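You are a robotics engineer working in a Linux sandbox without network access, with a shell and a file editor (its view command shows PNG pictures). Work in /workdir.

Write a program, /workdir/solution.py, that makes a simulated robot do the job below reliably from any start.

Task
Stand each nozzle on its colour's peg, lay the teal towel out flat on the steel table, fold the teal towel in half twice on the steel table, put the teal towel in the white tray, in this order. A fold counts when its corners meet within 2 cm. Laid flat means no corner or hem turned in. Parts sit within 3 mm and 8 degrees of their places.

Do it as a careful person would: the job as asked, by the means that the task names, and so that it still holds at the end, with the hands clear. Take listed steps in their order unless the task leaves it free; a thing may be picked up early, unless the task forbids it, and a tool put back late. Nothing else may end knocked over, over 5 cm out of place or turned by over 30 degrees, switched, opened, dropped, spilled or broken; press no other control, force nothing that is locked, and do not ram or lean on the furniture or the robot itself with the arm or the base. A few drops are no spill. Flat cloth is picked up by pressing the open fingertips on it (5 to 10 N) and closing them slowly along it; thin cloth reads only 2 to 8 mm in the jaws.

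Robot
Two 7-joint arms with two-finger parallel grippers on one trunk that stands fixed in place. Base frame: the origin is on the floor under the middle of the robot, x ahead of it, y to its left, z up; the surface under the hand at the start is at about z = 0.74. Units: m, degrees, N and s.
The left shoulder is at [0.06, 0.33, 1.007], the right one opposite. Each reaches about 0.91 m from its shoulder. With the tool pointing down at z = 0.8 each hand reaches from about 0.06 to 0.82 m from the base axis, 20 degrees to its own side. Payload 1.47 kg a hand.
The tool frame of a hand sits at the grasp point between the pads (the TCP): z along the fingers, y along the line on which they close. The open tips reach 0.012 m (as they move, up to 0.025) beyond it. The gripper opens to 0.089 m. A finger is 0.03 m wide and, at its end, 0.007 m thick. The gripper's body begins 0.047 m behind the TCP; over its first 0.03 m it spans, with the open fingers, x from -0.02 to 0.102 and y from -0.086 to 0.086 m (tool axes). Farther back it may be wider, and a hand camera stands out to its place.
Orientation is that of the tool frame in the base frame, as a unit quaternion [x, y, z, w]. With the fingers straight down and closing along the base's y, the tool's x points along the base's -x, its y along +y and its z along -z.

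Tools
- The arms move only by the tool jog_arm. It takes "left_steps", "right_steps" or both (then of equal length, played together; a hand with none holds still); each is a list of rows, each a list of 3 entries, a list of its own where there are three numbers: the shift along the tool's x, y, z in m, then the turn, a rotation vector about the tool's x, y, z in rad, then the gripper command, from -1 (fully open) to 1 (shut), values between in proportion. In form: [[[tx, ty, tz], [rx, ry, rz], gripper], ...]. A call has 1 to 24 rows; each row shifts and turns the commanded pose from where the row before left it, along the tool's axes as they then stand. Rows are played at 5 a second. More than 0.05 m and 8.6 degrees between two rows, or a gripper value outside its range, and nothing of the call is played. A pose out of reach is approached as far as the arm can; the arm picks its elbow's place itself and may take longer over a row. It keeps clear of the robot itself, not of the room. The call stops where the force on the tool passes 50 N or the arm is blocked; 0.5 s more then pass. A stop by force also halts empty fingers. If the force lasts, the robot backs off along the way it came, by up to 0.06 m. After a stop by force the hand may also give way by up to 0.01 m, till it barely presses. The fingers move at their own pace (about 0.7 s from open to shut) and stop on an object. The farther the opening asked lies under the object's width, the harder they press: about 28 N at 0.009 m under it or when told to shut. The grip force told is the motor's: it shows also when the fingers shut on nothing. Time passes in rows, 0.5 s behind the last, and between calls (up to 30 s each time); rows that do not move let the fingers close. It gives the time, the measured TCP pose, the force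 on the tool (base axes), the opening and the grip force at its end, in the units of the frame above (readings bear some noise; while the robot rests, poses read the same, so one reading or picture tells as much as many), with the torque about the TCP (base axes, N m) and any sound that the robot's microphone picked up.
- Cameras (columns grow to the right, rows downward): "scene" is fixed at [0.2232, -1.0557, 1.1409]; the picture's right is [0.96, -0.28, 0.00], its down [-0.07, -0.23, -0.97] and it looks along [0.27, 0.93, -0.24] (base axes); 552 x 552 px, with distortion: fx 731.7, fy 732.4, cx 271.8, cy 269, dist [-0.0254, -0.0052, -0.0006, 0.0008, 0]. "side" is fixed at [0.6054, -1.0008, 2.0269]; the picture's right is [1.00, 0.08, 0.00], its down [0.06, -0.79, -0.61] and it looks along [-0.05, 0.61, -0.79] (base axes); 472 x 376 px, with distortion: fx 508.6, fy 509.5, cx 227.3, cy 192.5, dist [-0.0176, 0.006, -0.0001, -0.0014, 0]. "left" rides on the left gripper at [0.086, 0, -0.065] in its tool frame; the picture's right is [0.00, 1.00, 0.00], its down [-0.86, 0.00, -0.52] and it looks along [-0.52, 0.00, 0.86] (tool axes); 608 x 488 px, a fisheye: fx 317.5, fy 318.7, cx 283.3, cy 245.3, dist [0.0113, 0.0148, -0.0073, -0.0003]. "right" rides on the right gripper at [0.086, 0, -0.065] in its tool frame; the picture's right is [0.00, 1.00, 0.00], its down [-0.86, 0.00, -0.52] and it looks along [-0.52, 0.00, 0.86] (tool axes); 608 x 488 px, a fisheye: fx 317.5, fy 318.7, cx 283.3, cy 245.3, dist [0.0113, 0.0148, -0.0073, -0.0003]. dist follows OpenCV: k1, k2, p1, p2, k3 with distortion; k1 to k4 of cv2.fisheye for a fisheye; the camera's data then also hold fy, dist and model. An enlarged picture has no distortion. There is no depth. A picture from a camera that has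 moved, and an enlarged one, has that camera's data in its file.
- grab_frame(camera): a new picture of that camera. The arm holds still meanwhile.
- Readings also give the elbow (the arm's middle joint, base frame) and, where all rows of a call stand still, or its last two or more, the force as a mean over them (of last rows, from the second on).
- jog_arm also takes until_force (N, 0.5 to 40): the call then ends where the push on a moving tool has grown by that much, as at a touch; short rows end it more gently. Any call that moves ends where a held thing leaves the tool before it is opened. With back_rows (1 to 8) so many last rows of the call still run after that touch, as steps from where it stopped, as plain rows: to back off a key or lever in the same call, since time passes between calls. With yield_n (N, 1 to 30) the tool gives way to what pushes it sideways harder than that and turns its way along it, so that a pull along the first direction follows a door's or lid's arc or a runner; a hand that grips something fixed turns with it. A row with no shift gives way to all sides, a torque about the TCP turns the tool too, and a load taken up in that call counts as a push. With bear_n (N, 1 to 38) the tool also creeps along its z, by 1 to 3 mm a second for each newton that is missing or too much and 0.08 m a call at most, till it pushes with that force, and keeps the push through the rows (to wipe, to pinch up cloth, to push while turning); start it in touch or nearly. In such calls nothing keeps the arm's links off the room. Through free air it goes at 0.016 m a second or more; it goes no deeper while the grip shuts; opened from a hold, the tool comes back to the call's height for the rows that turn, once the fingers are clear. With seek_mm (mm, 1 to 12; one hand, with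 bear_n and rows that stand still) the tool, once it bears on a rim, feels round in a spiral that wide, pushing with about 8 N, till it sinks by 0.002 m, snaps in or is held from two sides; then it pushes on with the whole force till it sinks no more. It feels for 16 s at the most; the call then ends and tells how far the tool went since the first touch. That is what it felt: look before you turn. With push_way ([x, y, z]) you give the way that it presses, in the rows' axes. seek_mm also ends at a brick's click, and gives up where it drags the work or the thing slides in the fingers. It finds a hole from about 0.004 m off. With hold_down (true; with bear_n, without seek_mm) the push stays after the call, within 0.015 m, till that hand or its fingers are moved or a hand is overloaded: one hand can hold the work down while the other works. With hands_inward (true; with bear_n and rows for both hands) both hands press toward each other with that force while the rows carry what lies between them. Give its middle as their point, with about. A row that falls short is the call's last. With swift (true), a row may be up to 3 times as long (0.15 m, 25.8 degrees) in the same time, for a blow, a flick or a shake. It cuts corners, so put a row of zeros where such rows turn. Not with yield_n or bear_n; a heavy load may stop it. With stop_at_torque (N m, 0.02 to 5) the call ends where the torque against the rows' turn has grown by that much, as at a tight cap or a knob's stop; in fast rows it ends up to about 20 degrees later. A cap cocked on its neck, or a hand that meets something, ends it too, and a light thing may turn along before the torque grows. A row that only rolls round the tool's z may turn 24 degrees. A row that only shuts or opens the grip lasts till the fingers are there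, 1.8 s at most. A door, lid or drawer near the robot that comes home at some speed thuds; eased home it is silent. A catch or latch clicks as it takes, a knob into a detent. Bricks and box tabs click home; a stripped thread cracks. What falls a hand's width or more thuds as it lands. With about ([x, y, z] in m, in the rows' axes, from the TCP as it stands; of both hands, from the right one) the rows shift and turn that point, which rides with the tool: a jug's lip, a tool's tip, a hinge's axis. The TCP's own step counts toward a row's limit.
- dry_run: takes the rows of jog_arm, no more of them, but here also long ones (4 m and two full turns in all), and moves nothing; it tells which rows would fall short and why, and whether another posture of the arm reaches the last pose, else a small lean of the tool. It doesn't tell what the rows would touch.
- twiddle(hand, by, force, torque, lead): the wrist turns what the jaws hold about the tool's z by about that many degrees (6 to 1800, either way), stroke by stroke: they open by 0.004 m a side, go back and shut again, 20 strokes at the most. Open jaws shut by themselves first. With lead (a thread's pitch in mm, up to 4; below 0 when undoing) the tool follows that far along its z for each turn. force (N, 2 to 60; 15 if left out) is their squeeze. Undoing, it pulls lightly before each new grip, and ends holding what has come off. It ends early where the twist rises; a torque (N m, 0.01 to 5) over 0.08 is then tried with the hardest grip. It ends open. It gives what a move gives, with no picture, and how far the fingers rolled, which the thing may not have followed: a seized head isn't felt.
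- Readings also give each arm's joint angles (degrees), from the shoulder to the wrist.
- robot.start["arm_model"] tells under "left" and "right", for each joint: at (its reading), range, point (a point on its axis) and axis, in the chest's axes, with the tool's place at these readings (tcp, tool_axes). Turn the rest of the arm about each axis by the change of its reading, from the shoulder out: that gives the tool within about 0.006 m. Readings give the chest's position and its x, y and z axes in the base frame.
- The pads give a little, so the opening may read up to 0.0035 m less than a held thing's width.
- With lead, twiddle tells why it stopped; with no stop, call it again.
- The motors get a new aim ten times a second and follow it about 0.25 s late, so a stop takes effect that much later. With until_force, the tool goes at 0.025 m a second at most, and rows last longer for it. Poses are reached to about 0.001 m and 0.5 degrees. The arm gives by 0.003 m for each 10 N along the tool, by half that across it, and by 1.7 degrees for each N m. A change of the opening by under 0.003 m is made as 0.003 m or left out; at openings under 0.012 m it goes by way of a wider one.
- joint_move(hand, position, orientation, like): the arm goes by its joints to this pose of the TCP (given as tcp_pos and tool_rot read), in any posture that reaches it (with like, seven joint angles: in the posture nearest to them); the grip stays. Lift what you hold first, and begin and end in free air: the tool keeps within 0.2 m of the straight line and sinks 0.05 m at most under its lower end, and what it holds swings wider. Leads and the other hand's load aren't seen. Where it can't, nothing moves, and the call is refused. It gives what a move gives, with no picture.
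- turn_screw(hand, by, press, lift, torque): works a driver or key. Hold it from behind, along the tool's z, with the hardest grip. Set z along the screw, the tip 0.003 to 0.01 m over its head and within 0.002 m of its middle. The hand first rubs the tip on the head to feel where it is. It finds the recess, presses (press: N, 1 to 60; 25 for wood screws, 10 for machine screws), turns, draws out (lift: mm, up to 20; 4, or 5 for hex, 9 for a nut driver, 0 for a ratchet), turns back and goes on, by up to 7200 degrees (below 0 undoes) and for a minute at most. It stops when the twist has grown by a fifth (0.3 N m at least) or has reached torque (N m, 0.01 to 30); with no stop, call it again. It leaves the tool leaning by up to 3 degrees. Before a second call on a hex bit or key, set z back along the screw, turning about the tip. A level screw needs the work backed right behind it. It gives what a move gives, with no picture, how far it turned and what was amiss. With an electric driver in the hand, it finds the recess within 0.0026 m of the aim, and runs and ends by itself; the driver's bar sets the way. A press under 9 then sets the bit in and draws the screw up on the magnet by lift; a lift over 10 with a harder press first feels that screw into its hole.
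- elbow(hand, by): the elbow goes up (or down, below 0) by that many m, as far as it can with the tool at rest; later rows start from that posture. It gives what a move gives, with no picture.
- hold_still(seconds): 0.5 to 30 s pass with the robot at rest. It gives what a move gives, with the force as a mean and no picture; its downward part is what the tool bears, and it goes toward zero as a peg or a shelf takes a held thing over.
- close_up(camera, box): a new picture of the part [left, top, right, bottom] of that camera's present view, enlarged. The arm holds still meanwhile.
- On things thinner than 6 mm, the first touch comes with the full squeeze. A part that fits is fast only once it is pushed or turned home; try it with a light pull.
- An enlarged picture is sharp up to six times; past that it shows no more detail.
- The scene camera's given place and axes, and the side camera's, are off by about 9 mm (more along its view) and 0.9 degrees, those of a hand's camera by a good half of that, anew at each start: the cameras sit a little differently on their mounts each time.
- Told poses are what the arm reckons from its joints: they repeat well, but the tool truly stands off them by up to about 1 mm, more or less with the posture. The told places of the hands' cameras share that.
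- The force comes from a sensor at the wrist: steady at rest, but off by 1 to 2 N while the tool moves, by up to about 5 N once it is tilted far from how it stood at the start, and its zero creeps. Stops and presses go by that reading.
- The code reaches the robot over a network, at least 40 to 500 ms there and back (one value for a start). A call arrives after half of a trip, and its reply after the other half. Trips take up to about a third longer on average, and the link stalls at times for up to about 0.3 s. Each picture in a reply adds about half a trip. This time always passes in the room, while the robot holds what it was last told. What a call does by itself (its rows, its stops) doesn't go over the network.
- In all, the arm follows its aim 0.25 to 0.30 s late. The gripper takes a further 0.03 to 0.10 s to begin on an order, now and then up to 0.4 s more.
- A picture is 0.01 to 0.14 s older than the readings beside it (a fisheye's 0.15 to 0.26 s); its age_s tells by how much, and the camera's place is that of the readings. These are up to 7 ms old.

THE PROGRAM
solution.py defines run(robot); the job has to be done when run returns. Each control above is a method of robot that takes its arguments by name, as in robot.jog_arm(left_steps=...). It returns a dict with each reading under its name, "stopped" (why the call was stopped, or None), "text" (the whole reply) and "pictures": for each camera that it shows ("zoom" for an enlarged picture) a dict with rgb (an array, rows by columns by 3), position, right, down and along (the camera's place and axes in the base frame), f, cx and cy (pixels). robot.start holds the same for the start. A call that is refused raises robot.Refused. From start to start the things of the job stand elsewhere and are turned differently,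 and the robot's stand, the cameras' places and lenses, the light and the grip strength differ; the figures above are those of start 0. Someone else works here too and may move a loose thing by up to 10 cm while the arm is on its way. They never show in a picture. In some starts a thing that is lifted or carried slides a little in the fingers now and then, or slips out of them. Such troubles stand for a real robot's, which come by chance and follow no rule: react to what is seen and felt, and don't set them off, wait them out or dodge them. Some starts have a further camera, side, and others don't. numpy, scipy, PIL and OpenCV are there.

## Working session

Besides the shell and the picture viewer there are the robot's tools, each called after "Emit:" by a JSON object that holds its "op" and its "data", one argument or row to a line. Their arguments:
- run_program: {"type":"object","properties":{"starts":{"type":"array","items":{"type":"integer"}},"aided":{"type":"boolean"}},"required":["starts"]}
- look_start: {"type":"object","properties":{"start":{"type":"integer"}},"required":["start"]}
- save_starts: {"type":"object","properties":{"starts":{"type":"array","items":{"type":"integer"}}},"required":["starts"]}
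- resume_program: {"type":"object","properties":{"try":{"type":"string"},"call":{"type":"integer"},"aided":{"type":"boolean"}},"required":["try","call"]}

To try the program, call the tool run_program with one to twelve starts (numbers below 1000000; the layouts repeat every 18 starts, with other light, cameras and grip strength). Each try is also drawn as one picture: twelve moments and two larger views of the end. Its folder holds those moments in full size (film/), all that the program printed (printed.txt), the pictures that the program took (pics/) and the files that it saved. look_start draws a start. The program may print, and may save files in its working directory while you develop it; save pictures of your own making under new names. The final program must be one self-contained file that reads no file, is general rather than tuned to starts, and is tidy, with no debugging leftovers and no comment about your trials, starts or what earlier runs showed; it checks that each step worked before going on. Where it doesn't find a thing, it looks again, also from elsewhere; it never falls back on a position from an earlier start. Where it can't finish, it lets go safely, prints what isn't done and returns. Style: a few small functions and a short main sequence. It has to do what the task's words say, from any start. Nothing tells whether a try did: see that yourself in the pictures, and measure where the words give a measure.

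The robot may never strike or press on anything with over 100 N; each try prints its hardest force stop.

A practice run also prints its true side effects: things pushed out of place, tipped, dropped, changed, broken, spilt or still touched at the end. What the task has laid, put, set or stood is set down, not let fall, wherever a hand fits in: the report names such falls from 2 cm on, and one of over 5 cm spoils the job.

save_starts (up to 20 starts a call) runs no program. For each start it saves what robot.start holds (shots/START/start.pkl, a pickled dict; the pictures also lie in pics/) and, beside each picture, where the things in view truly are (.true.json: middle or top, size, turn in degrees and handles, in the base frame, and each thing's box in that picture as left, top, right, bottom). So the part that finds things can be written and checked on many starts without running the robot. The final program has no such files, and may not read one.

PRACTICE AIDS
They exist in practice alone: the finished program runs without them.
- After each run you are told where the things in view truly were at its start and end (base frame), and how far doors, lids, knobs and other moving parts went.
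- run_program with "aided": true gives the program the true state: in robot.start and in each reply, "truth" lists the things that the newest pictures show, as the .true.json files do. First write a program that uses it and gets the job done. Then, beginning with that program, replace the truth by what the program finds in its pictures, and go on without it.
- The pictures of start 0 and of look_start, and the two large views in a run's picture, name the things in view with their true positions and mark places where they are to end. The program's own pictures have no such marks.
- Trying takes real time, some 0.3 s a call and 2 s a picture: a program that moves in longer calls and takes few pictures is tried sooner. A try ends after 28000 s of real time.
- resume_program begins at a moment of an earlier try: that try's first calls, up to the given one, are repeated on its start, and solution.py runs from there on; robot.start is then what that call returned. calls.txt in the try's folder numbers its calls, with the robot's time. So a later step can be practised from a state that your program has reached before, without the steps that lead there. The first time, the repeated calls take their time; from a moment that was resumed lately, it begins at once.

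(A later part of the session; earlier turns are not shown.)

```bash
cd /workdir/dev; cat p5_see.py p6_cloth.py
```

```text
# ---------------------------------------------------------------- seeing the towel and the tray

CELL = 0.002
GRID = np.stack(np.meshgrid(np.arange(0.2, 1.1, CELL), np.arange(-0.7, 0.7, CELL), indexing="ij"), -1)
CLOTH_Z = TABLE + 0.002
Tip = namedtuple("Tip", "place inward flaw")
Hem = namedtuple("Hem", "left right inward flaw")


def look_down(rig, bench, shift):
    """Both cameras' views of the middle of the table."""
    x, y = bench.front + 0.10 + shift[0], bench.middle + shift[1]
    rig.move({hand: [rig.pose(hand, (x, y + 0.15 * side, 1.05), yaw=180 * side, lean=(20, -8 * side), gap=OPEN)]
              for hand, side in SIDE.items()}, swift=True)
    return [rig.look(hand) for hand in HANDS]


def cloth_in(view, points):
    return view.sample(view.mask("teal").astype(np.float32), points, CLOTH_Z) > 0.5


class Towel:
    """The towel's outline on the table top, as far as all views agree on it."""

    def __init__(self, views):
        self.views = views
        seen = np.all([cloth_in(view, GRID) for view in views], 0).astype(np.uint8)
        outlines = cv2.findContours(seen, cv2.RETR_EXTERNAL, cv2.CHAIN_APPROX_NONE)[0]
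        outline = max(outlines, key=cv2.contourArea, default=np.zeros((1, 1, 2), np.int32))
        self.mask = cv2.drawContours(np.zeros_like(seen), [outline], 0, 1, cv2.FILLED)
        self.outline = GRID[outline[:, 0, 1], outline[:, 0, 0]]
        self.area = self.mask.sum() * CELL ** 2
        centre, size, turn = cv2.minAreaRect((self.outline * 1000).astype(np.float32))
        self.centre, self.size = np.array(centre) / 1000, np.sort(size)[::-1] / 1000
        self.along = heading((turn + 90 * (size[0] < size[1])) % 180)       # the long side, pointing left
        self.across = np.array([self.along[1], -self.along[0]])             # the short side, pointing away

    def covers(self, points):
        cells = np.clip(np.round((points - GRID[0, 0]) / CELL).astype(int), 0, np.array(self.mask.shape) - 1)
        return self.mask[cells[..., 0], cells[..., 1]] > 0

    def tips(self):
        """The outline's points; the flaw (degrees) is small for a square corner between straight hems."""
        ring = ndimage.gaussian_filter1d(self.outline, 0.8, axis=0, mode="wrap")
        run = np.cumsum(distance(ring, np.roll(ring, 1, 0)))
        marks = np.arange(0, run[-1], CELL)
        ring = np.stack([np.interp(marks, run, part, period=run[-1]) for part in ring.T], 1) if len(marks) else ring
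        ahead, behind = (np.array([bearing(np.roll(ring, way * count, 0) - ring) for count in (6, 12, 20)]) for way in (-1, 1))
        angles = (behind - ahead) % 360
        sharpness = angles[:2].mean(0)
        tips = []
        for i in np.flatnonzero((sharpness == ndimage.minimum_filter1d(sharpness, 21, mode="wrap")) & (angles[1] < 135)):
            bends = sum(abs(wrapped(leg[0, i] - leg[2, i])) for leg in (ahead, behind))
            flaw = np.abs(angles[:, i] - [104, 97, 94]).mean() + 0.5 * bends
            tips.append(Tip(ring[i], heading(ahead[1, i] + angles[1, i] / 2), flaw))
        return tips

    def edge(self, point, inward):
        """Where the cloth begins on the way through a point near its outline."""
        line = point + np.arange(-0.012, 0.06, 0.001)[:, None] * inward
        return line[self.covers(line).argmax()]

    def boxed(self, left, far):
        """A point of the box around the outline; `left` and `far` run from -1 to 1."""
        return self.centre + self.size / 2 * (left, far) @ [self.along, self.across]

    def bluntness(self, fars=(1, -1)):
        """By how much the outline falls short of the corners of its box."""
        return [distance(self.outline, self.boxed(left, far)).min() for left in (1, -1) for far in fars]

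    def is_open(self):
        return self.area > 0.8 * LENGTH * WIDTH

    def hem_from(self, tip, way):
        """The long hem that leaves a corner to its left (`way` 1) or right (-1), if one lies free there."""
        offsets = self.outline - tip.place
        turns = wrapped(bearing(offsets) - bearing(tip.inward) - 45 * way)
        near = (np.abs(turns) < 20) & (np.abs(np.linalg.norm(offsets, axis=1) - 0.07) < 0.04)
        if tip.flaw > 35 or near.sum() < 20:
            return None
        along, outward = heading(bearing(tip.inward) + 45 * way + np.median(turns[near]) + np.array([0, 90 * way]))
        close = offsets[np.abs(offsets @ outward) < 0.04]
        along, outward = heading(bearing(close[(close @ (along + 0.8 * outward)).argmax()]) + np.array([0, 90 * way]))
        length = (close @ along).max()
        ends = sorted([tip.place, tip.place + length * along], key=lambda end: -end[1])
        inside, outside = (self.covers(np.linspace(*ends, 20)[2:-2] + off * outward).mean() for off in (-0.02, 0.02))
        if 0.31 < length < LENGTH + 0.02 and inside > 0.9 and outside < 0.7:
            return Hem(*ends, -outward, tip.flaw + 200 * abs(length - LENGTH) + 20 * outside)
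        return None

    def long_hems(self):
        if self.is_open():
            return [Hem(self.boxed(1, far), self.boxed(-1, far), -far * self.across, 1000 * max(self.bluntness([far])))
                    for far in (1, -1)]
        return [hem for tip in self.tips() for way in (1, -1) if (hem := self.hem_from(tip, way))]


class Tray:
    """The tray, found by the thin bright line of its rim."""

    def __init__(self, view):
        level = np.log(view.sample(view.balanced.mean(-1), GRID, RIM_Z) + 0.05)
        lines = np.minimum(cv2.morphologyEx(level, cv2.MORPH_TOPHAT, np.ones((5, 5), np.uint8)), 0.15)
        lines = cv2.GaussianBlur(lines - cv2.blur(lines, (9, 9)), (0, 0), 0.8)
        score, self.centre, self.turn = max((self.match(lines, turn) for turn in np.arange(-45, 46, 1.5)),
                                            key=lambda match: match[0])
        self.found = score > 0.022
        self.score = score  #D

    @staticmethod
    def axes(turn):
        return heading(np.array([turn, turn + 90]))

    def match(self, lines, turn):
        corners = np.array([[1, 1], [1, -1], [-1, -1], [-1, 1]]) * TRAY / 2 @ self.axes(turn)
        cells = np.round((corners[:, ::-1] / CELL + 92) * 16).astype(np.int32)
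        stencil = cv2.polylines(np.zeros((185, 185), np.uint8), [cells], True, 255, 1, cv2.LINE_AA, 4).astype(np.float32)
        scores = cv2.filter2D(lines, -1, stencil / stencil.sum(), borderType=cv2.BORDER_CONSTANT)
        return scores.max(), GRID[np.unravel_index(scores.argmax(), scores.shape)], turn

    def outside(self, points):
        """How far points lie outside the rim; below 0 inside it."""
        return (np.abs((points - self.centre) @ self.axes(self.turn).T) - TRAY / 2).max(-1)


# ---------------------------------------------------------------- handling cloth

TOUCH_Z = TABLE + TIPS          # TCP height at which the fingertips meet the table
# `closing` and `camera` are the bearings of the jaws' line and, roughly, of the side that the camera is to be on.
# The hand moves by `drift` while the jaws close from `gap`. In a scoop it leans, to get under the cloth's edge.
Grip = namedtuple("Grip", "place closing camera gap drift scoop", defaults=(0, 0.04, np.zeros(2), False))


def grip_pose(rig, hand, grip, z):
    """The pose for a grip, leaning only about the jaws' line so that both fingertips stay level."""
    need = reaching_lean(hand, (*grip.place, TOUCH_Z))
    closing = grip.closing
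    if need.any():
        closing = bearing(need) + 90 + np.clip(wrapped(closing - bearing(need) - 90, 180), -55, 55)
    yaws = SIDE[hand] * ((SIDE[hand] * (closing + 90) - 25) % 180 + np.array([25, 205]))
    yaw = max((yaw for yaw in yaws if abs(yaw) < 305), key=lambda yaw: -heading(yaw) @ heading(grip.camera))
    lean = heading(yaw) * (need @ need) / (need @ heading(yaw)) if need.any() else need
    lean = lean + 6 * grip.scoop * heading(grip.closing)
    return rig.pose(hand, grip.place - TIPS * np.sin(np.radians(lean)), z, yaw, lean, grip.gap)


def can_pinch(bench, tray, hand, grip):
    """Whether the hand reaches the place, with its fingertips on the table and clear of the rack and the tray's rim."""
    prints = grip.place + np.array(list(itertools.product((-1, 1), repeat=2))) * (grip.gap / 2 + 0.007, 0.015) @ Tray.axes(grip.closing)
    outside = tray.outside(prints)
    return (prints[:, 0].min() > bench.front - 0.01 and np.linalg.norm(reaching_lean(hand, (*grip.place, TOUCH_Z))) < 22
            and (not tray.found or outside.min() > 0.005 or outside.max() < -0.005)
            and min(distance(prints, peg).min() for peg in bench.pegs.values()) > 0.037)


def holds(rig, hand):
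    return rig.aim[hand][6] == 0 and rig.width(hand) > 0.0007


def still_there(rig, hand, towel, place):
    patch = place + np.stack(np.meshgrid(*[np.arange(-0.04, 0.041, CELL)] * 2), -1)
    changed = np.mean(cloth_in(rig.look(hand), patch) != towel.covers(patch))
    note("  changed", hand, changed)  #D
    return changed < 0.25


def pinch(rig, towel, grips):
    """Press the open fingertips on the cloth, close them along it and lift a little; tells whether all hold."""
    above = {hand: grip_pose(rig, hand, grip, TOUCH_Z + 0.09) for hand, grip in grips.items()}
    rig.move({hand: [pose] for hand, pose in above.items()}, swift=True)
    if not all(distance(rig.place(hand), above[hand][:3]) < 0.006 and still_there(rig, hand, towel, grip.place)
               for hand, grip in grips.items()):
        return False
    rig.move({hand: [rig.pose(hand, z=TOUCH_Z + 0.02)] for hand in grips})
    rig.move({hand: [rig.pose(hand, z=TOUCH_Z - 0.003)] for hand in grips}, until_force=12)
    note("  press", [(rig.aim[hand].round(3), rig.force(hand)[2]) for hand in grips])  #D
    if all(rig.place(hand)[2] < TOUCH_Z + 0.016 for hand in grips):
        rig.move({hand: [rig.pose(hand, rig.aim[hand][:2] + share * grip.drift, rig.aim[hand][2] - 0.001 * share, gap=(1 - share) * grip.gap)
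                         for share in (*np.linspace(0, 1, 8)[1:], 1)] for hand, grip in grips.items()})
        note("  closed", [(rig.width(hand), rig.force(hand)) for hand in grips])  #D
        rig.move({hand: [rig.pose(hand, z=rig.aim[hand][2] + 0.02)] for hand in grips}, step=0.01)
        note("  lifted", [rig.width(hand) for hand in grips])  #D
        zoom(grips)  #D
        if all(holds(rig, hand) for hand in grips):
            return True
    let_go(rig, grips)
    return False


def let_go(rig, hands, gap=0.035):
    rig.move({hand: [rig.pose(hand, gap=gap)] for hand in hands})
    rig.move({hand: [rig.pose(hand, z=max(rig.aim[hand][2] + 0.03, TOUCH_Z + 0.09))] for hand in hands})


def park(rig, bench, hand):
    rig.move({hand: [rig.pose(hand, (0.38, bench.middle + 0.37 * SIDE[hand], 1.08), yaw=180 * SIDE[hand], lean=(0, 0))]},
             swift=True)


def span_of(rig):
    return distance(rig.place("left"), rig.place("right"))


def carry(rig, span, y, stations, yaws=None, **options):
    """Move both hands abreast, `span` apart about y, through (x, height) stations; tells whether both still hold."""
    rig.move({hand: [rig.reaching(hand, (x, y + SIDE[hand] * span / 2, TOUCH_Z + height), yaw=yaws and yaws[hand])
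                     for x, height in stations] for hand in HANDS}, **options)
    return all(holds(rig, hand) for hand in HANDS)


def trail(rig, bench, hand, yaw=None):
    """Hang the towel from one pinch and draw it across the table, so that its farthest corner trails behind."""
    side = SIDE[hand]
    rig.move({OTHER[hand]: [rig.pose(OTHER[hand], z=max(rig.aim[OTHER[hand]][2], 0.9), gap=OPEN)]})
    park(rig, bench, OTHER[hand])
    rig.move({hand: [rig.pose(hand, z=min(rig.aim[hand][2] + 0.15, TOUCH_Z + 0.43)),
                     *(rig.reaching(hand, (bench.front + x, bench.middle + y * side, TOUCH_Z + height), yaw=yaw)
                       for x, y, height in ((0.15, -0.13, 0.43), (0.17, -0.01, 0.37), (0.19, 0.19, 0.18)))]})


def put_down(rig, bench, hand):
    """End a trail: lower the pinch to the table and let go of it."""
    rig.move({hand: [rig.reaching(hand, (bench.front + 0.28, bench.middle + 0.17 * SIDE[hand], TOUCH_Z + 0.02))]})
    let_go(rig, [hand])
    park(rig, bench, hand)


def set_down(rig, bench):
    """Bring whatever cloth is still held down onto the middle of the table, and let go of it."""
    hands = [hand for hand in HANDS if holds(rig, hand)]
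    if len(hands) == 2:
        carry(rig, min(span_of(rig), 0.3), bench.middle, [(bench.front + 0.2, 0.01)])
    elif hands:
        trail(rig, bench, hands[0])
        put_down(rig, bench, hands[0])
    let_go(rig, HANDS)


# ---------------------------------------------------------------- the tray

def look_at_tray(rig, bench):
    for x, y in ((0.11, -0.27), (0.16, -0.17), (0.05, -0.33)):
        rig.go("right", (bench.front + x, bench.middle + y, 1.04), yaw=-180, lean=(20, 0), gap=OPEN, swift=True)
        view = rig.look("right")
        tray = Tray(view)
        note("tray", tray.score, tray.centre, tray.turn, truth("tray"))  #D
        if tray.found:
            return tray, view
    raise Unfinished("the tray was not found")


def slide_tray(rig, bench, tray, shift, turn):
    """Take the tray by the middle of its left rim, slide it along y and turn it."""
    start, end = (tray.centre + [0, y] + TRAY[1] / 2 * heading(tray.turn + angle + 90) for y, angle in ((0, 0), (shift, turn)))
    z = TOUCH_Z + 0.01
    rig.move({"right": [grip_pose(rig, "right", Grip(start, tray.turn + 90, gap=0.026), z + 0.07)]}, swift=True)
    rig.go("right", z=z + 0.022)
    if rig.go("right", z=z, until_force=5) and rig.go("right", gap=0) and holds(rig, "right"):
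        rig.go("right", end, yaw=rig.aim["right"][3] + turn, until_force=8)
        bench.tray_moved += np.array([shift, turn]) * min(1, distance(start, rig.place("right")[:2]) / distance(start, end))
    note("  rim", rig.width("right"), rig.force("right"), bench.tray_moved)  #D
    let_go(rig, ["right"], 0.026)


def tray_overlap(bench, tray):
    """How far the tray reaches into the place where the towel is to be spread."""
    return tray.centre[1] + TRAY / 2 @ np.abs(Tray.axes(tray.turn)[:, 1]) - (bench.middle - LENGTH / 2 - 0.04)


def make_room(rig, bench):
    for _ in range(4):
        tray, _ = look_at_tray(rig, bench)
        if tray_overlap(bench, tray) < 0.015:
            return
        park(rig, bench, "left")
        slide_tray(rig, bench, tray, min(bench.middle - LENGTH / 2 - 0.04 - TRAY[1] / 2 - tray.centre[1], -0.002), -tray.turn)


def put_tray_back(rig, bench, towel):
    """Undo the robot's own moves of the tray, as far as the towel leaves room."""
    for _ in range(3):
        tray, _ = look_at_tray(rig, bench)
        shift = min(-bench.tray_moved[0], tray.outside(towel.outline).min() - 0.045)
        if shift < 0.012:
            return
        slide_tray(rig, bench, tray, shift, -bench.tray_moved[1])
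```

```bash
cd /workdir/dev; cat p7_spread.py p8_fold.py p9_main.py x0.py dbg.py
```

```text
# ---------------------------------------------------------------- spreading the towel
# Pinches crease the cloth. They are set so that each crease runs into the cloth: one across a corner would turn it in.

LAYING = ((0, 0.26), (0.3, 0.22), (0.9, 0.035), (1, 0.005))     # (share of the way, height)


def tip_grip(tip):
    return Grip(tip.place + 0.032 * tip.inward, bearing(tip.inward) + 90, bearing(-tip.inward))


def pinch_tip(rig, towel, hand, tip):
    """Pinch a corner; gives the yaw at which the cloth leaves the jaws toward the other hand, or None."""
    if not pinch(rig, towel, {hand: tip_grip(tip)}):
        return None
    return SIDE[hand] * (270 if heading(rig.aim[hand][3]) @ tip.inward > 0 else 90)


def first_tip(bench, tray, towel, tried):
    """What looks most like a corner, or else the cloth's middle, and the hand to take it."""
    depth = ndimage.distance_transform_edt(towel.mask * (GRID[..., 0] > bench.front))
    middle = Tip(GRID[np.unravel_index(depth.argmax(), depth.shape)] - [0.032, 0], heading(0), 60)
    options = [(tip.flaw + 30 * distance(tip.place, SHOULDER[hand][:2]) + 25 * sum(distance(p, tip.place) < 0.03 for p in tried),
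                hand, tip) for tip in [*towel.tips(), middle] for hand in HANDS if can_pinch(bench, tray, hand, tip_grip(tip))]
    if not options:
        raise Unfinished("no part of the towel is within reach")
    return min(options, key=lambda option: option[0])[1:]


def take_trailing_tip(rig, bench, tray, hand):
    """Pinch the corner that trails behind the other hand; gives the yaw as pinch_tip does, or None."""
    for _ in range(3):
        rig.go(hand, (bench.front + 0.05, bench.middle + 0.12 * SIDE[hand], 1.02), yaw=180 * SIDE[hand], lean=(20, 0),
               gap=OPEN, swift=True)
        towel = Towel([rig.look(hand)])
        tips = [tip for tip in towel.tips() if can_pinch(bench, tray, hand, tip_grip(tip))
                and SIDE[hand] * (tip.place[1] - bench.middle) > -0.13]
        tip = max(tips, key=lambda tip: SIDE[hand] * tip.place[1] - 0.0007 * tip.flaw, default=None)
        plan_image("next", towel, bench, [tip.place] if tip else [])  #D
        note("next", hand, tip, tip and true_index(tip.place))  #D
        if tip is None or not holds(rig, OTHER[hand]) or distance(tip_grip(tip).place, rig.place(OTHER[hand])[:2]) < 0.19:
            return None
        if yaw := pinch_tip(rig, towel, hand, tip):
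            return yaw
    return None


def stretch(rig, bench, y, yaws):
    """Lift the towel by both pinches and draw it taut; gives their distance, or None if one let it slip."""
    span, station = max(span_of(rig) - 0.04, 0.21), [(bench.front + 0.15, 0.33)]
    rig.move({hand: [rig.pose(hand, z=max(rig.aim[hand][2], TOUCH_Z + 0.08))] for hand in HANDS})
    if carry(rig, span, y, station, yaws) and carry(rig, 0.47, y, station, until_force=2):
        note("taut", span_of(rig), rig.force("left"), rig.force("right"), rig.width("left"), rig.width("right"))  #D
        return span_of(rig)
    note("LOST in stretch", span_of(rig), rig.width("left"), rig.width("right"))  #D
    return None


def lay(rig, bench, span, y, way, edge=False):
    """Draw the hanging towel down onto the table, away from the robot (`way` 1) or toward it (-1)."""
    near, far = bench.front + 0.05, bench.front + 0.305
    start, end = (near - 0.08, far) if way > 0 else (far + 0.06, near)
    stations = [(start + share * (end - start), height) for share, height in LAYING]
    if edge and way > 0:
        stations = [(bench.front + x, height) for x, height in ((-0.04, 0.33), (-0.04, 0.13), (0.05, 0.07), (0.27, 0.025), (0.3, 0.005))]
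    return carry(rig, span, y, stations[:1]) and carry(rig, span, y, stations[1:], step=0.03)


def lay_by_diagonal(rig, bench, tray, towel, tried):
    """Take a corner and the one that trails behind it; laid down by these two, the towel shows a long hem."""
    first, tip = first_tip(bench, tray, towel, tried)
    note("first", first, tip, true_index(tip.place))  #D
    tried.append(tip.place)
    park(rig, bench, OTHER[first])
    yaws = {first: pinch_tip(rig, towel, first, tip)}
    if not yaws[first]:
        return
    trail(rig, bench, first, yaws[first])
    yaws[OTHER[first]] = holds(rig, first) and take_trailing_tip(rig, bench, tray, OTHER[first])
    if not yaws[OTHER[first]]:
        park(rig, bench, OTHER[first])
        return put_down(rig, bench, first)
    span = stretch(rig, bench, bench.middle + 0.04, yaws)
    if not (span and lay(rig, bench, span - 0.025, bench.middle + 0.04, 1)):
        return set_down(rig, bench)
    let_go(rig, HANDS)


def hem_grips(bench, tray, towel, hem):
    """A pleat at each end of a long hem, as near as the hands can get; None if they cannot take it."""
    along, grips = unit(hem.left - hem.right), {}
    kind, gap, inset = VARIANT["hem"]
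    for hand, end in zip(HANDS, (hem.left, hem.right)):
        inward = -SIDE[hand] * along
        if kind == "bisector":
            diagonal = unit(hem.inward + inward)
            tip = towel.edge(end, diagonal)
            blunt = max(0, (tip - end) @ diagonal)
            options = (Grip(end + max(inset + more, blunt + 0.012) * diagonal, bearing(diagonal) + 90, -20 * SIDE[hand], gap, 0.36 * gap * inward) for more in (0, 0.015, 0.03))
        else:
            side = towel.edge(end + 0.018 * hem.inward, inward)
            options = (Grip(towel.edge(side - 0.018 * hem.inward + (inset + more) * inward, hem.inward) + 0.014 * hem.inward, bearing(along), 0, gap, 0.5 * gap * inward) for more in (0, 0.015, 0.03))
        grips[hand] = next((grip for grip in options if can_pinch(bench, tray, hand, grip)), None)
    return grips if all(grips.values()) and abs(bearing(along) - 90) < 50 else None


def lay_by_hem(rig, bench, towel, grips, way):
    """Lift the towel by a long hem, lay it down with the other hem trailing and stroke the pleats out."""
    note("hem", way, [true_index(g.place) for g in grips.values()], VARIANT["edge"])  #D
    if not pinch(rig, towel, grips):
        return
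    turn = 90 - bearing(grips["right"].drift)
    yaws = {hand: SIDE[hand] * np.clip(SIDE[hand] * (rig.aim[hand][3] + turn), 30, 305) for hand in HANDS}
    span = stretch(rig, bench, bench.middle, yaws)
    if not (span and lay(rig, bench, span - 0.014, bench.middle, way, VARIANT["edge"])):
        return set_down(rig, bench)
    zoom(HANDS)  #D
    strokes = {}
    for hand, grip in grips.items():
        start, travel = rig.aim[hand][:2] + TIPS * np.sin(np.radians(rig.aim[hand][4:6])), 0.004 + np.linalg.norm(grip.drift)
        strokes[hand] = [grip_pose(rig, hand, Grip(start + [0, SIDE[hand] * share * travel], yaws[hand] + 90, yaws[hand] + 180,
                                                   share * grip.gap), TOUCH_Z - 0.002) for share in np.linspace(0, 1, 6)]
    rig.move(strokes)
    note("  stroked", [(rig.aim[hand], rig.force(hand)) for hand in HANDS])  #D
    zoom(HANDS)  #D
    let_go(rig, HANDS, grips["left"].gap)


def lies_flat(bench, tray, towel, slack):
    """Whether the towel shows its whole size and four corners, on the bare table."""
    return (np.abs(towel.size - [LENGTH, WIDTH]).max() < 0.6 * slack and max(towel.bluntness()) < slack
            and towel.area > 0.94 * towel.size.prod() and towel.along[1] > 0.8 and towel.outline[:, 0].min() > bench.front
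            and min(distance(towel.outline, peg).min() for peg in bench.pegs.values()) > 0.024
            and (not tray.found or tray.outside(towel.outline).min() > 0))


def find_towel(rig, bench):
    """The towel and the tray as both hands see them; where they see no cloth, they look from elsewhere."""
    for shift in ((0, 0), (0.12, 0), (0, 0.1), (0, -0.12)):
        views = look_down(rig, bench, shift)
        towel = Towel(views)
        if towel.area > 0.005:
            return towel, Tray(views[1])
    raise Unfinished("the towel was not found on the table")


def spread(rig, bench, held=0):
    """Lay the towel flat; `held` is its side (1 far, -1 near) that is known to be a fold rather than a hem."""
    tried, by_hem = [], 0
    for _ in range(11):
        towel, tray = find_towel(rig, bench)
        report("spread", towel, bench)  #D
        lays = VARIANT["lays"] = VARIANT.get("lays", 0) + towel.is_open()  #D
        VARIANT["edge"] = (lays // 2 + VARIANT["seed"]) % 2  #D
        if lays >= 5 and towel.is_open() or lays >= 3 and lies_flat(bench, tray, towel, 0.016):  #D
            return towel
        if tray.found and tray_overlap(bench, tray) > 0.03 and tray.outside(towel.outline).min() > 0.01:
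            make_room(rig, bench)
            continue
        options = [(hem.flaw + 10 * (side == held), grips, side) for hem in towel.long_hems()
                   if ((side := -np.sign(hem.inward[0])) != held or towel.is_open())
                   and (grips := hem_grips(bench, tray, towel, hem))]
        if options and (by_hem < 3 or towel.is_open()):
            _, grips, held = min(options, key=lambda option: option[0])
            lay_by_hem(rig, bench, towel, grips, held)
            by_hem += 1
        else:
            lay_by_diagonal(rig, bench, tray, towel, tried)
            held, by_hem = 1, 0
    raise Unfinished("the towel could not be laid flat")


# ---------------------------------------------------------------- folding
# A fold is made by lifting the towel at its middle, so that both halves hang, and drawing it down onto the table.

def ridge_track(rig, hand, start, way, yaw, stations):
    """Poses that draw a pinched ridge along `way`, through (travel, height, lean of the hand ahead) stations."""
    points = [(*(start + travel * way), TOUCH_Z + height) for travel, height, _ in stations]
    return [rig.pose(hand, point, yaw=yaw, lean=reaching_lean(hand, point) - tilt * way)
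            for point, (_, _, tilt) in zip(points, stations)]


def fold_along(rig, bench, starts, way, yaw, stations):
    """Lift the pinched ridge, take it to {hand: start}, draw it down there and let go of it."""
    tracks = {hand: ridge_track(rig, hand, start, way, yaw * SIDE[hand], stations) for hand, start in starts.items()}
    rig.move({hand: [rig.pose(hand, z=track[0][2]), track[0]] for hand, track in tracks.items()}, step=0.03)
    if all(holds(rig, hand) for hand in starts):
        rig.move({hand: track[1:] for hand, track in tracks.items()}, step=0.02)
    if not all(holds(rig, hand) for hand in starts):
        return set_down(rig, bench)
    rig.move({hand: [rig.pose(hand, gap=0.017)] for hand in starts})
    rig.move({hand: [rig.pose(hand, rig.aim[hand][:2] + 0.022 * way, TOUCH_Z + height) for height in (0.04, 0.09)]
              for hand in starts}, step=0.025)


def fold_lengthwise(rig, bench, tray, towel):
    """Bring the long hems together, with the fold toward the robot."""
    grips = {}
    for hand, side in SIDE.items():
        middle = np.mean([towel.edge(towel.boxed(0.75 * side, far), -far * towel.across) for far in (1, -1)], 0)
        end = towel.edge(middle + 0.125 * side * towel.size[0] * towel.along, -side * towel.along)
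        options = (Grip(end - inset * side * towel.along, bearing(towel.across), 90 * side) for inset in (0.022, 0.04, 0.06))
        grips[hand] = next((grip for grip in options if can_pinch(bench, tray, hand, grip)), None)
    if all(grips.values()) and pinch(rig, towel, grips):
        x, half = max(0.53, bench.front + 0.06) + 0.185, span_of(rig) / 2
        fold_along(rig, bench, {hand: np.array([x, bench.middle + side * half]) for hand, side in SIDE.items()}, heading(180), 270,
                   [(0, 0.135, 0), (0.01, 0.12, 5), (0.09, 0.085, 14), (0.17, 0.03, 18), (0.185, 0.014, 20)])


def fold_across(rig, bench, tray, towel):
    """Bring the strip's ends together, with the fold toward the tray."""
    middle = np.mean([towel.edge(towel.boxed(side, 0.5), -side * towel.along) for side in (1, -1)], 0)
    place = middle - (towel.size[1] / 4 - VARIANT["offset"]) * towel.across      # toward the open side: the inner layer stays in
    park(rig, bench, "left")
    if pinch(rig, towel, {"right": Grip(place, bearing(towel.along))}):
        fold_along(rig, bench, {"right": np.array([bench.front + 0.18, bench.middle + 0.185])}, heading(-90), 180,
                   [(0, 0.18, 0), (0.09, 0.15, 5), (0.18, 0.11, 15), (0.26, 0.04, 30), (0.29, 0.014, 35)])


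def measures(towel, length, width, slack):
    return np.abs(towel.size - [length, width]).max() < slack and towel.area > 0.88 * towel.size.prod()


def fold_twice(rig, bench, towel):
    """Fold the flat towel, checking its outline after each fold; gives the packet, or None if a fold went wrong."""
    tray = Tray(towel.views[1])
    for fold, before, after in ((fold_lengthwise, (LENGTH, WIDTH), (LENGTH, WIDTH / 2)),
                                (fold_across, (LENGTH, WIDTH / 2), (LENGTH / 2, WIDTH / 2))):
        for _ in range(3):
            fold(rig, bench, tray, towel)
            towel, tray = find_towel(rig, bench)
            report("fold1" if fold is fold_lengthwise else "fold2", towel, bench)  #D
            if not measures(towel, *before, 0.02):
                break
        if not measures(towel, *after, VARIANT["slack"]):
            return None
    return towel


def draw_into_tray(rig, bench, tray, towel):
    """Scoop up the packet's fold and draw the packet low over the rim, so that its layers stay stacked."""
    grip = Grip(towel.edge(towel.boxed(-1, 0), towel.along) + 0.012 * towel.along, bearing(towel.along),
                drift=0.02 * towel.along, scoop=True)
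    if not (can_pinch(bench, tray, "right", grip) and pinch(rig, towel, {"right": grip})):
        return
    way, end = heading(tray.turn - 90), min(towel.size[0] / 2, 0.103) - 0.018
    begin = min((grip.place - tray.centre) @ way + 0.02, end)
    rig.go("right", z=TOUCH_Z + 0.05, step=0.02)
    stations = [(max(begin, -0.08), 0.06, 10), (max(begin, end - 0.03), 0.045, 15), (end, 0.018, 15)]
    for pose in ridge_track(rig, "right", tray.centre, way, tray.turn - 180, stations):
        if holds(rig, "right"):
            rig.move({"right": [pose]}, step=0.017)
    let_go(rig, ["right"], 0.018)


def put_in_tray(rig, bench, towel):
    park(rig, bench, "left")
    put_tray_back(rig, bench, towel)
    for attempt in range(5):
        tray, view = look_at_tray(rig, bench)
        if attempt:
            towel = Towel([view])
            report("end", towel, bench)  #D
        if tray.outside(towel.outline).max() < 0.004 + 0.002 * attempt:
            return towel
        if tray.outside(towel.centre) > 0:
            towel, _ = find_towel(rig, bench)
            park(rig, bench, "left")
        draw_into_tray(rig, bench, tray, towel)
    raise Unfinished("the towel could not be brought wholly into the tray")


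# ---------------------------------------------------------------- the job

def spread_and_fold(rig, bench):
    """Lay the towel flat and fold it; one that comes out askew is spread and folded anew."""
    make_room(rig, bench)
    for attempt in range(1):
        if packet := fold_twice(rig, bench, spread(rig, bench, held=-bool(attempt))):
            return packet
    raise Unfinished("the towel could not be folded neatly")


def withdraw(rig, bench):
    """Put down whatever is held, and take the hands clear."""
    if bench and any(holds(rig, hand) for hand in HANDS):
        set_down(rig, bench)
    let_go(rig, HANDS)
    rig.move({hand: [HOME[hand]] for hand in HANDS}, swift=True)


def run(robot):
    choose_variant(robot)  #D
    rig, bench = Rig(robot), None
    to_do = ["nozzles on their pegs", "towel laid flat and folded twice", "towel in the tray"]
    try:
        bench = survey(rig)
        if left_over := place_nozzles(rig, bench):
            raise Unfinished("these nozzles are not seated: " + ", ".join(left_over))
        to_do.pop(0)
        packet = spread_and_fold(rig, bench)
        to_do.pop(0)
        put_in_tray(rig, bench, packet)
        to_do.pop(0)
    except (Unfinished, robot.Refused) as reason:
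        print(f"Stopped, as {reason}. Not done: {'; '.join(to_do)}.")
    withdraw(rig, bench)
    if not to_do:
        print("Done.")
def tips_reach(gap):
    return TIPS - 0.059 + np.sqrt(0.059 ** 2 - (gap / 2 - 0.0075) ** 2)

def touch(rig, hands, press=0.004):
    rig.move({hand: [rig.pose(hand, z=TOUCH_Z + 0.02)] for hand in hands})
    rig.move({hand: [rig.pose(hand, z=TOUCH_Z + 0.001 - press)] for hand in hands}, step=0.006)

def plough(rig, strokes, press=0.004, zooms=False):
    """{hand: (start, way, travel)}"""
    def pose(hand, share, dz):
        start, way, travel = strokes[hand]
        gap = share * travel
        return grip_pose(rig, hand, Grip(start + gap / 2 * way, bearing(way), 0, gap), TABLE + tips_reach(gap) + dz)
    rig.move({hand: [pose(hand, 0, 0.07)] for hand in strokes}, swift=True)
    touch(rig, strokes, press)
    note("  pl press", [rig.force(h) for h in strokes])
    if zooms: zoom(strokes, 130)
    for part in (np.linspace(0, 0.5, 6)[1:], np.linspace(0.5, 1, 6)[1:]):
        rig.move({hand: [pose(hand, share, 0.001 - press) for share in part] for hand in strokes})
        note("  pl", [(rig.force(h), rig.width(h)) for h in strokes])
        if zooms: zoom(strokes, 130)
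    rig.move({hand: [rig.pose(hand, z=TOUCH_Z + 0.08)] for hand in strokes})

def corners():
    return np.array(tt()[0])

def peg_lay(rig, bench, far, inside, stations, gap=0.04, side=0.017, scoop=True, tilt=0):
    towel, tray = find_towel(rig, bench); report("flat", towel, bench)
    inward = -far * towel.across
    grips = {}
    for h in HANDS:
        end = towel.edge(towel.boxed(SIDE[h], far) + 0.02 * inward, -SIDE[h] * towel.along)
        edge = towel.edge(end - 0.02 * inward - SIDE[h] * side * towel.along, inward)
        grips[h] = Grip(edge + (inside - gap / 2) * inward, bearing(inward), 90 * SIDE[h], gap, gap / 2 * inward, scoop)
    if not pinch(rig, towel, grips):
        return
    span = stretch(rig, bench, bench.middle, {h: 270 * SIDE[h] for h in HANDS})
    if not span: return set_down(rig, bench)
    peek("scene")
    st = [(bench.front + x, h) for x, h in stations]
    way = np.sign(st[-1][0] - st[0][0])
    carry(rig, span - 0.012, bench.middle, st[:2]); peek("scene")
    carry(rig, span - 0.012, bench.middle, st[2:], step=0.03)
    zoom(HANDS, 110)
    rig.move({h: [rig.pose(h, gap=0.016)] for h in HANDS})
    rig.move({h: [rig.pose(h, rig.aim[h][:2] + [way * 0.012, 0], TOUCH_Z + 0.003), rig.pose(h, rig.aim[h][:2] + [way * 0.028, 0], TOUCH_Z + 0.002), rig.pose(h, rig.aim[h][:2] + [way * 0.028, 0], TOUCH_Z - 0.002)] for h in HANDS}, step=0.01)
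    zoom(HANDS, 110)
    let_go(rig, HANDS, 0.016)
EDGE = ((-0.04, 0.33), (-0.04, 0.12), (0.05, 0.07), (0.25, 0.03), (0.29, 0.008))
BACK = ((0.36, 0.33), (0.33, 0.28), (0.25, 0.22), (0.08, 0.04), (0.04, 0.008))

def pleat_lay(rig, bench, far, stations, slack=0.006, peeks=(2,)):
    towel, tray = find_towel(rig, bench); report("flat", towel, bench)
    grips = hem_grips(bench, tray, towel, towel.long_hems()[far < 0])
    if not (grips and pinch(rig, towel, grips)):
        return
    span = stretch(rig, bench, bench.middle, {h: 180 * SIDE[h] for h in HANDS})
    if not span: return set_down(rig, bench)
    peek("scene")
    st = [(bench.front + x, h) for x, h in stations]
    for a, b in zip((0, *peeks), (*peeks, 99)):
        carry(rig, span - slack, bench.middle, st[a:b], step=0.03); peek("scene")
    strokes = {}
    for hand, grip in grips.items():
        start, travel = rig.aim[hand][:2] + TIPS * np.sin(np.radians(rig.aim[hand][4:6])), 0.004 + np.linalg.norm(grip.drift)
        strokes[hand] = [grip_pose(rig, hand, Grip(start + [0, SIDE[hand] * share * travel], 90, 0, share * grip.gap), TOUCH_Z - 0.002) for share in np.linspace(0, 1, 6)]
    rig.move(strokes)
    let_go(rig, HANDS, 0.04)

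def flip(rig, bench, towel, d=0.029, gap=0.04, side=0.014):
    inward = towel.across
    grips = {}
    for h in HANDS:
        end = towel.edge(towel.boxed(SIDE[h], -1) + d * inward, -SIDE[h] * towel.along)
        edge = towel.edge(end - d * inward - SIDE[h] * side * towel.along, inward)
        grips[h] = Grip(edge + d * inward, bearing(inward), 90 * SIDE[h], gap)
    if not pinch(rig, towel, grips):
        return
    span = stretch(rig, bench, bench.middle, {h: 270 * SIDE[h] for h in HANDS})
    if not span: return set_down(rig, bench)
    peek("scene")
    carry(rig, span - 0.01, bench.middle, [(bench.front + x, h) for x, h in EDGE[:2]])
    carry(rig, span - 0.01, bench.middle, [(bench.front + x, h) for x, h in ((0.05, 0.07), (0.24, 0.03), (0.27, 0.012))], step=0.03)
    peek("scene"); zoom(HANDS, 110)
    rig.move({h: [rig.pose(h, gap=0.025)] for h in HANDS})
    zoom(HANDS, 110)
    rig.move({h: [rig.pose(h, rig.aim[h][:2] + [0.02, 0], TOUCH_Z + 0.006), rig.pose(h, rig.aim[h][:2] + [0.045, 0], TOUCH_Z + 0.006)] for h in HANDS}, step=0.01)
    zoom(HANDS, 110)
    let_go(rig, HANDS, 0.025)

def plough_true(rig, bench, towel, far, zooms=True):
    c = corners()[:, :2]; strokes = {}
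    for h in HANDS:
        end = towel.boxed(SIDE[h], far); tip = c[distance(c, end).argmin()]
        depth = (end - tip) @ towel.across * far
        way = unit(far * towel.across * (2 * depth + 0.005) + SIDE[h] * towel.along * max(0, (end - tip) @ towel.along * SIDE[h]))
        strokes[h] = (tip - 0.016 * way - SIDE[h] * towel.along * 0.012 * abs(way @ towel.across) ** 4, way, min(0.085, 2 * depth + 0.03))
    note("strokes", strokes)
    plough(rig, strokes, zooms=zooms)
import time as _time, pickle as _pickle
_LOG = []
_T0 = _time.time()
_ROB = None
def _fmt(a):
    if isinstance(a, (float, np.floating)): return f"{a:.4f}".rstrip("0")
    if isinstance(a, np.ndarray) and a.dtype.kind == "f": return str(np.round(a, 4).tolist()).replace(" ", "")
    if isinstance(a, dict): return "{" + " ".join(f"{k}:{_fmt(v)}" for k, v in a.items()) + "}"
    if isinstance(a, (list, tuple)): return "[" + ",".join(_fmt(v) for v in a) + "]"
    return str(a)
def note(*a):
    if _ROB is None: print(*map(_fmt, a)); return
    with open("log.txt", "a") as f: f.write(f"[{_ROB.n} {_ROB.last.get('clock', 0):.0f}s] " + " ".join(map(_fmt, a)) + "\n")
def truth(name):
    for t in (_ROB.last.get("truth") or [] if _ROB else []):
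        if name in t["name"]: return t
def tt():
    t = truth("towel")
    return t and (t["own_corners"], t["lies_open"])
def peek(*cams):
    for c in cams:
        if c in _ROB.start["pictures"] or c == "scene": _ROB.grab_frame(camera=c)
def dump(tag, obj):
    if _ROB is not None: _pickle.dump(obj, open(f"d{_ROB.n:03d}_{tag}.pkl", "wb"))
def dimg(tag, img):
    if _ROB is not None: cv2.imwrite(f"d{_ROB.n:03d}_{tag}.png", img)
class _Spy:
    def __init__(s, robot):
        s.robot, s.start, s.Refused, s.n, s.last = robot, robot.start, robot.Refused, 0, dict(robot.start)
    def __getattr__(s, name):
        def f(**k):
            r = getattr(s.robot, name)(**k)
            s.n += 1; s.last.update(r)
            with open("trace.txt", "a") as o:
                t = truth("towel")
                o.write(f"{s.n} {name} t={s.last['clock']} w={_time.time()-_T0:.0f} " + _fmt({a: (len(b) if a.endswith('steps') else b) for a, b in k.items()}) + " " + " ".join(f"{h[0]}:{s.last[h+'_tcp_pos']} F{s.last[h+'_wrist_force']} g{s.last[h+'_grip_width']}/{s.last[h+'_grasp_force']} e{s.last[h+'_elbow']} q{s.last[h+'_joint angles']}".replace(", ", ",") for h in HANDS if h + "_steps" in k or k.get("hand") == h) + (f" T{t['own_corners']} {t['lies_open']}".replace(", ", ",") if t and name == "grab_frame" else "") + (f" STOP {r['stopped']}" if r.get("stopped") else "") + "".join(" | " + l for l in r["text"].split("\n") if not l.startswith(("left_", "right_", "chest", "clock", "left joints allow", "right joints allow")) and name not in ("grab_frame", "close_up")) + "\n")
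            if name in ("grab_frame", "close_up") and s.last.get("truth"):
                with open("truths.txt", "a") as o: o.write(repr((s.n, s.last["truth"])) + "\n")
            return r
        return f
_run = run
def run(robot):
    global _ROB
    _ROB = _Spy(robot)
    _run(_ROB)
def plan_image(tag, towel, bench, marks=()):
    sel = (slice(int((bench.front - 0.25) / CELL), int((bench.front + 0.22) / CELL)), slice(int((bench.middle + 0.4 - 0.25 * (tag == "end")) / CELL), int((bench.middle + 1.0 - 0.25 * (tag == "end")) / CELL)))
    g = cv2.resize(GRID[sel].astype(np.float32), None, fx=1.5, fy=1.5)[::-1, ::-1].copy()
    v = towel.views[0]
    im = np.clip(v.sample(v.balanced, g, CLOTH_Z) * 170, 0, 255).astype(np.uint8)[:, :, ::-1].copy()
    px = lambda p: tuple(int(round(a)) for a in ((g[0, 0] - p[:2]) / (CELL / 1.5))[::-1])
    for p in towel.outline[::3]: cv2.circle(im, px(p), 0, (0, 255, 255), -1)
    t = tt()
    for i, k in enumerate(t[0] if t else []):
        cv2.circle(im, px(np.array(k)), 2, (0, 0, 255), -1); cv2.putText(im, str(i), px(np.array(k)), 0, 0.5, (0, 0, 255), 1)
    for p in marks: cv2.circle(im, px(np.array(p)), 6, (255, 0, 0), 1)
    dimg(tag, im)
ZOOM = [False]
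def zoom(hands, size=70):
    if not ZOOM[0]: return
    for hand in hands:
        if ZOOM[0] is not True and hand != ZOOM[0]: continue
        p = _ROB.last["pictures"].get(hand) if 0 else _ROB.start["pictures"][hand]
        cx, cy = p["cx"], p["cy"] + 35
        _ROB.close_up(camera=hand, box=[int(cx - size), int(cy - size), int(cx + size), int(cy + size)])
def flatness():
    c = np.array(tt()[0]); d = lambda i, j: round(float(distance(c[i], c[j])) * 1000)
    return f"sides {d(0,1)} {d(2,3)} | {d(1,2)} {d(0,3)} | {d(0,2)} {d(1,3)} z{((c[:,2]-0.74)*1000).round().astype(int).tolist()} open {tt()[1]}"
VARIANT = {"offset": 0.02, "slack": 0.03, "hem": ("bisector", 0.04, 0.032), "edge": 0, "seed": 0}
def ticket():
    import os
    os.makedirs("/tmp/tickets", exist_ok=True)
    for n in range(1000):
        try: os.mkdir(f"/tmp/tickets/{n}"); return n
        except FileExistsError: pass
def corner_errors(towel):
    c = np.array(tt()[0]); out = []
    for left, far in ((1, 1), (-1, 1), (1, -1), (-1, -1)):
        d = distance(c[:, :2], towel.boxed(left, far)); i = d.argmin()
        out.append(f"{d[i]*1000:.0f}^{(c[i,2]-0.74)*1000:.0f}")
    return "err " + " ".join(out)
def choose_variant(robot):
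    seed = int(abs(robot.start["left_tcp_pos"][0]) * 1e4) + int(abs(robot.start["right_tcp_pos"][0]) * 1e4)
    seed = VARIANT["seed"] = ticket()
    VARIANT["offset"] = (0.015, 0.028)[seed % 2]
    VARIANT["hem"] = (("bisector", 0.04, 0.032), ("pleat", 0.03, 0.027), ("bisector", 0.028, 0.025))[seed % 3]
    ZOOM[0] = "left"
    note("VARIANT", VARIANT)
def true_index(place):
    t = tt()
    if not t: return None
    d = distance(np.array(t[0])[:, :2], place); return int(d.argmin()), round(float(d.min()), 3)
def report(tag, towel, bench):
    note(tag.upper(), flatness() if tt() else "", corner_errors(towel) if tt() and towel.is_open() else "", "| size", towel.size.round(3), "fill", round(towel.area / max(towel.size.prod(), 1e-6), 3), "blunt", (np.array(towel.bluntness()) * 1000).round().astype(int).tolist(), "flaws", [int(t.flaw) for t in towel.tips()])
    plan_image(tag, towel, bench)
    if tag != "spread" and tt(): note("   corners", tt()[0])
```

```bash
cd /workdir/runs; cat 019_start46/log.txt | cut -c1-220 | head -90
```

```text
[0 0s] VARIANT {offset:0.028 slack:0.03 hem:[pleat,0.03,0.027] edge:0 seed:1}
[13 17s] calib 21 5 rms mm 0.2248 fix [3.0922,-2.8832,-1.278,-7.1922,7.4319,-8.9695,-1.5462,5.2754,-5.5473,-3.0535,-2.4789,-0.1148] pegs [0.4405,0.3365,0.4402,0.2824,0.4402,0.2282,0.4398,0.1742]
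[15 19s]    bare red 1.
[15 19s]    bare yellow 1.
[15 19s]    bare green 1.
[15 19s]    bare blue 1.
[15 19s]    find red [[[0.5186,0.2079],0.0018]] [0.516,0.21,0.762]
[15 19s]    find blue [[[0.3431,0.1109],0.0006]] [0.344,0.112,0.762]
[15 19s]    find green [[[0.3581,0.3011],0.0007]] [0.359,0.3,0.762]
[15 19s]    find yellow [[[0.345,0.1939],0.0005]] [0.346,0.194,0.762]
[17 21s]    find red [[[0.5165,0.2105],0.0004]] [0.516,0.21,0.762]
[20 27s]   grip [0.5165,0.2105,0.782,180.0,-0.0,0.0,0.012] 0.0216 [0.3,0.2,0.3]
[24 33s]   seat [0.4404,0.3356,0.7916] -0.0004 [-0.3,0.2,0.7] 0.0216
[28 36s]    bare red 0.6429
[28 36s]    bare yellow 1.
[28 36s]    bare green 1.
[28 36s]    bare blue 1.
[28 36s]    find green [[[0.358,0.3012],0.0009]] [0.359,0.3,0.762]
[28 36s]    find blue [[[0.3426,0.1117],0.0006]] [0.344,0.112,0.762]
[28 36s]    find yellow [[[0.3446,0.1943],0.0007]] [0.346,0.194,0.762]
[30 39s]    find green [[[0.3582,0.2996],0.0007]] [0.359,0.3,0.762]
[33 44s]   grip [0.3582,0.2996,0.782,180.0,-0.0,0.0,0.012] 0.0216 [0.1,0.2,0.3]
[38 48s]    bare red 0.6587
[38 48s]    bare yellow 1.
[38 48s]    bare green 1.
[38 48s]    bare blue 1.
[38 48s]    find green [[[0.3937,0.2549],0.0017]] [0.391,0.255,0.752]
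[38 48s]    find blue [[[0.3428,0.1116],0.0007]] [0.344,0.112,0.762]
[38 48s]    find yellow [[[0.3447,0.1944],0.0006]] [0.346,0.194,0.762]
[40 52s]    find blue [[[0.3431,0.1118],0.0002]] [0.344,0.112,0.762]
[43 58s]   grip [0.3431,0.1118,0.782,180.0,-0.0,0.0,0.012] 0.022 [0.0,0.0,0.3]
[49 63s]    bare red 0.6508
[49 63s]    bare yellow 1.
[49 63s]    bare green 1.
[49 63s]    bare blue 1.
[49 63s]    find green [[[0.3934,0.2546],0.0018]] [0.391,0.255,0.752]
[49 63s]    find blue [[[0.3394,0.0459],0.0019]] [0.34,0.052,0.752]
[49 63s]    find yellow [[[0.3447,0.1942],0.0006]] [0.346,0.194,0.762]
[51 66s]    find yellow [[[0.3461,0.1939],0.0003]] [0.346,0.194,0.762]
[54 71s]   grip [0.3461,0.1939,0.782,180.0,-0.0,0.0,0.012] 0.0212 [-0.2,-0.2,0.3]
[58 78s]   seat [0.4406,0.2819,0.7919] -0.0001 [-0.3,0.5,1.1] 0.0212
[62 82s]    bare red 0.6389
[62 82s]    bare yellow 0.3095
[62 82s]    bare green 1.
[62 82s]    bare blue 1.
[62 82s]    find green [[[0.3933,0.2549],0.0018]] [0.391,0.255,0.752]
[62 82s]    find blue [[[0.3397,0.0466],0.0017]] [0.34,0.052,0.752]
[64 84s]    find green [[[0.3931,0.2552],0.0019]] [0.391,0.255,0.752]
[66 86s]    find green [[[0.3939,0.2568],0.0015]] [0.391,0.255,0.752]
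[66 86s]   above [0.3932,0.2546] [20.9011,24.3302] 46.3277 {name:green flow nozzle centre:[0.391,0.255,0.752] size:[0.028,0.028,0.044] yaw:-138. tilt:97 foot_top_z:[0.73,0.775]}
[67 89s]   stand up [0.3983,0.2498] 136.3277 0.0041
[73 96s]    bare red 0.6706
[73 96s]    bare yellow 0.3016
[73 96s]    bare green 1.
[73 96s]    bare blue 1.
[73 96s]    find green [[[0.3936,0.2546],0.0018]] [0.391,0.255,0.752]
[73 96s]    find blue [[[0.3393,0.0462],0.0017]] [0.34,0.052,0.752]
[75 100s]    find blue [[[0.3441,0.0507],0.0016]] [0.34,0.052,0.752]
[77 103s]    find blue [[[0.3436,0.0526],0.0017]] [0.34,0.052,0.752]
[77 103s]   above [0.3411,0.0513] [24.565,21.5474] 85.3067 {name:blue flow nozzle centre:[0.34,0.052,0.752] size:[0.028,0.028,0.044] yaw:-11. tilt:97 foot_top_z:[0.73,0.775]}
[78 105s]   stand up [0.3417,0.0583] 85.3067 0.0141
[81 109s]   grip [0.3417,0.0583,0.768,265.3067,-0.0,-0.0,0.012] 0.0272 [-0.3,-0.1,0.0]
[83 113s]   tuck 0.5403 0.4699 [-16.0,13.5,21.9,126.7,-8.2,41.1,101.5] [31.0,14.0,-26.0,127.0,9.0,41.0,89.0]
[90 124s]   grip [0.5302,0.2606,0.7684,270.0,0.0,56.0,0.012] 0.0212 [0.1,-0.5,0.5]
[96 132s]   tuck 0.5029 0.4548 [8.5,14.5,-17.9,122.2,43.5,58.6,52.8] [49.0,29.0,-65.0,120.0,61.0,74.0,42.0]
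[99 136s]    bare red 0.8135
[99 136s]    bare yellow 0.7302
[99 136s]    bare green 1.
[99 136s]    bare blue 1.
[99 136s]    find green [[[0.3914,0.2556],0.0013]] [0.391,0.255,0.752]
[99 136s]    find blue [[[0.5311,0.2837],0.0005]] [0.53,0.283,0.762]
[99 136s]   tuck 0.5258 0.4812 [64.3,-5.7,-67.0,136.2,23.5,46.8,44.7] [15.0,-2.0,-18.0,136.0,29.0,49.0,40.0]
[102 141s]    find green [[[0.3938,0.2549],0.0018]] [0.391,0.255,0.752]
[104 143s]    find green [[[0.3943,0.2562],0.0015]] [0.391,0.255,0.752]
[104 143s]   above [0.3929,0.2546] [20.8238,24.1876] 47.5516 {name:green flow nozzle centre:[0.391,0.255,0.752] size:[0.028,0.028,0.044] yaw:-138. tilt:97 foot_top_z:[0.73,0.775]}
[105 146s]   stand up [0.3981,0.2498] 137.5516 0.0041
[109 151s]   tuck 0.4897 0.4503 [22.4,-12.9,-9.3,151.4,-3.1,41.3,-26.9] [-4.0,-13.0,18.0,151.0,6.0,42.0,-34.0]
[112 154s]    bare red 0.6468
[112 154s]    bare yellow 0.3095
[112 154s]    bare green 1.
[112 154s]    bare blue 1.
[112 154s]    find green [[[0.3937,0.2547],0.0017]] [0.391,0.255,0.752]
[112 154s]    find blue [[[0.5328,0.2835],0.0006]] [0.53,0.283,0.762]
[114 157s]    find blue [[[0.5303,0.2828],0.0004]] [0.53,0.283,0.762]
[117 163s]   grip [0.5303,0.2828,0.782,180.0,-0.0,0.0,0.012] 0.0212 [0.0,-0.2,0.6]
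[123 171s]    bare red 0.6508
[123 171s]    bare yellow 0.3016
[123 171s]    bare green 1.
[123 171s]    bare blue 1.
[123 171s]    find green [[[0.3932,0.2548],0.0018]] [0.391,0.255,0.752]
```

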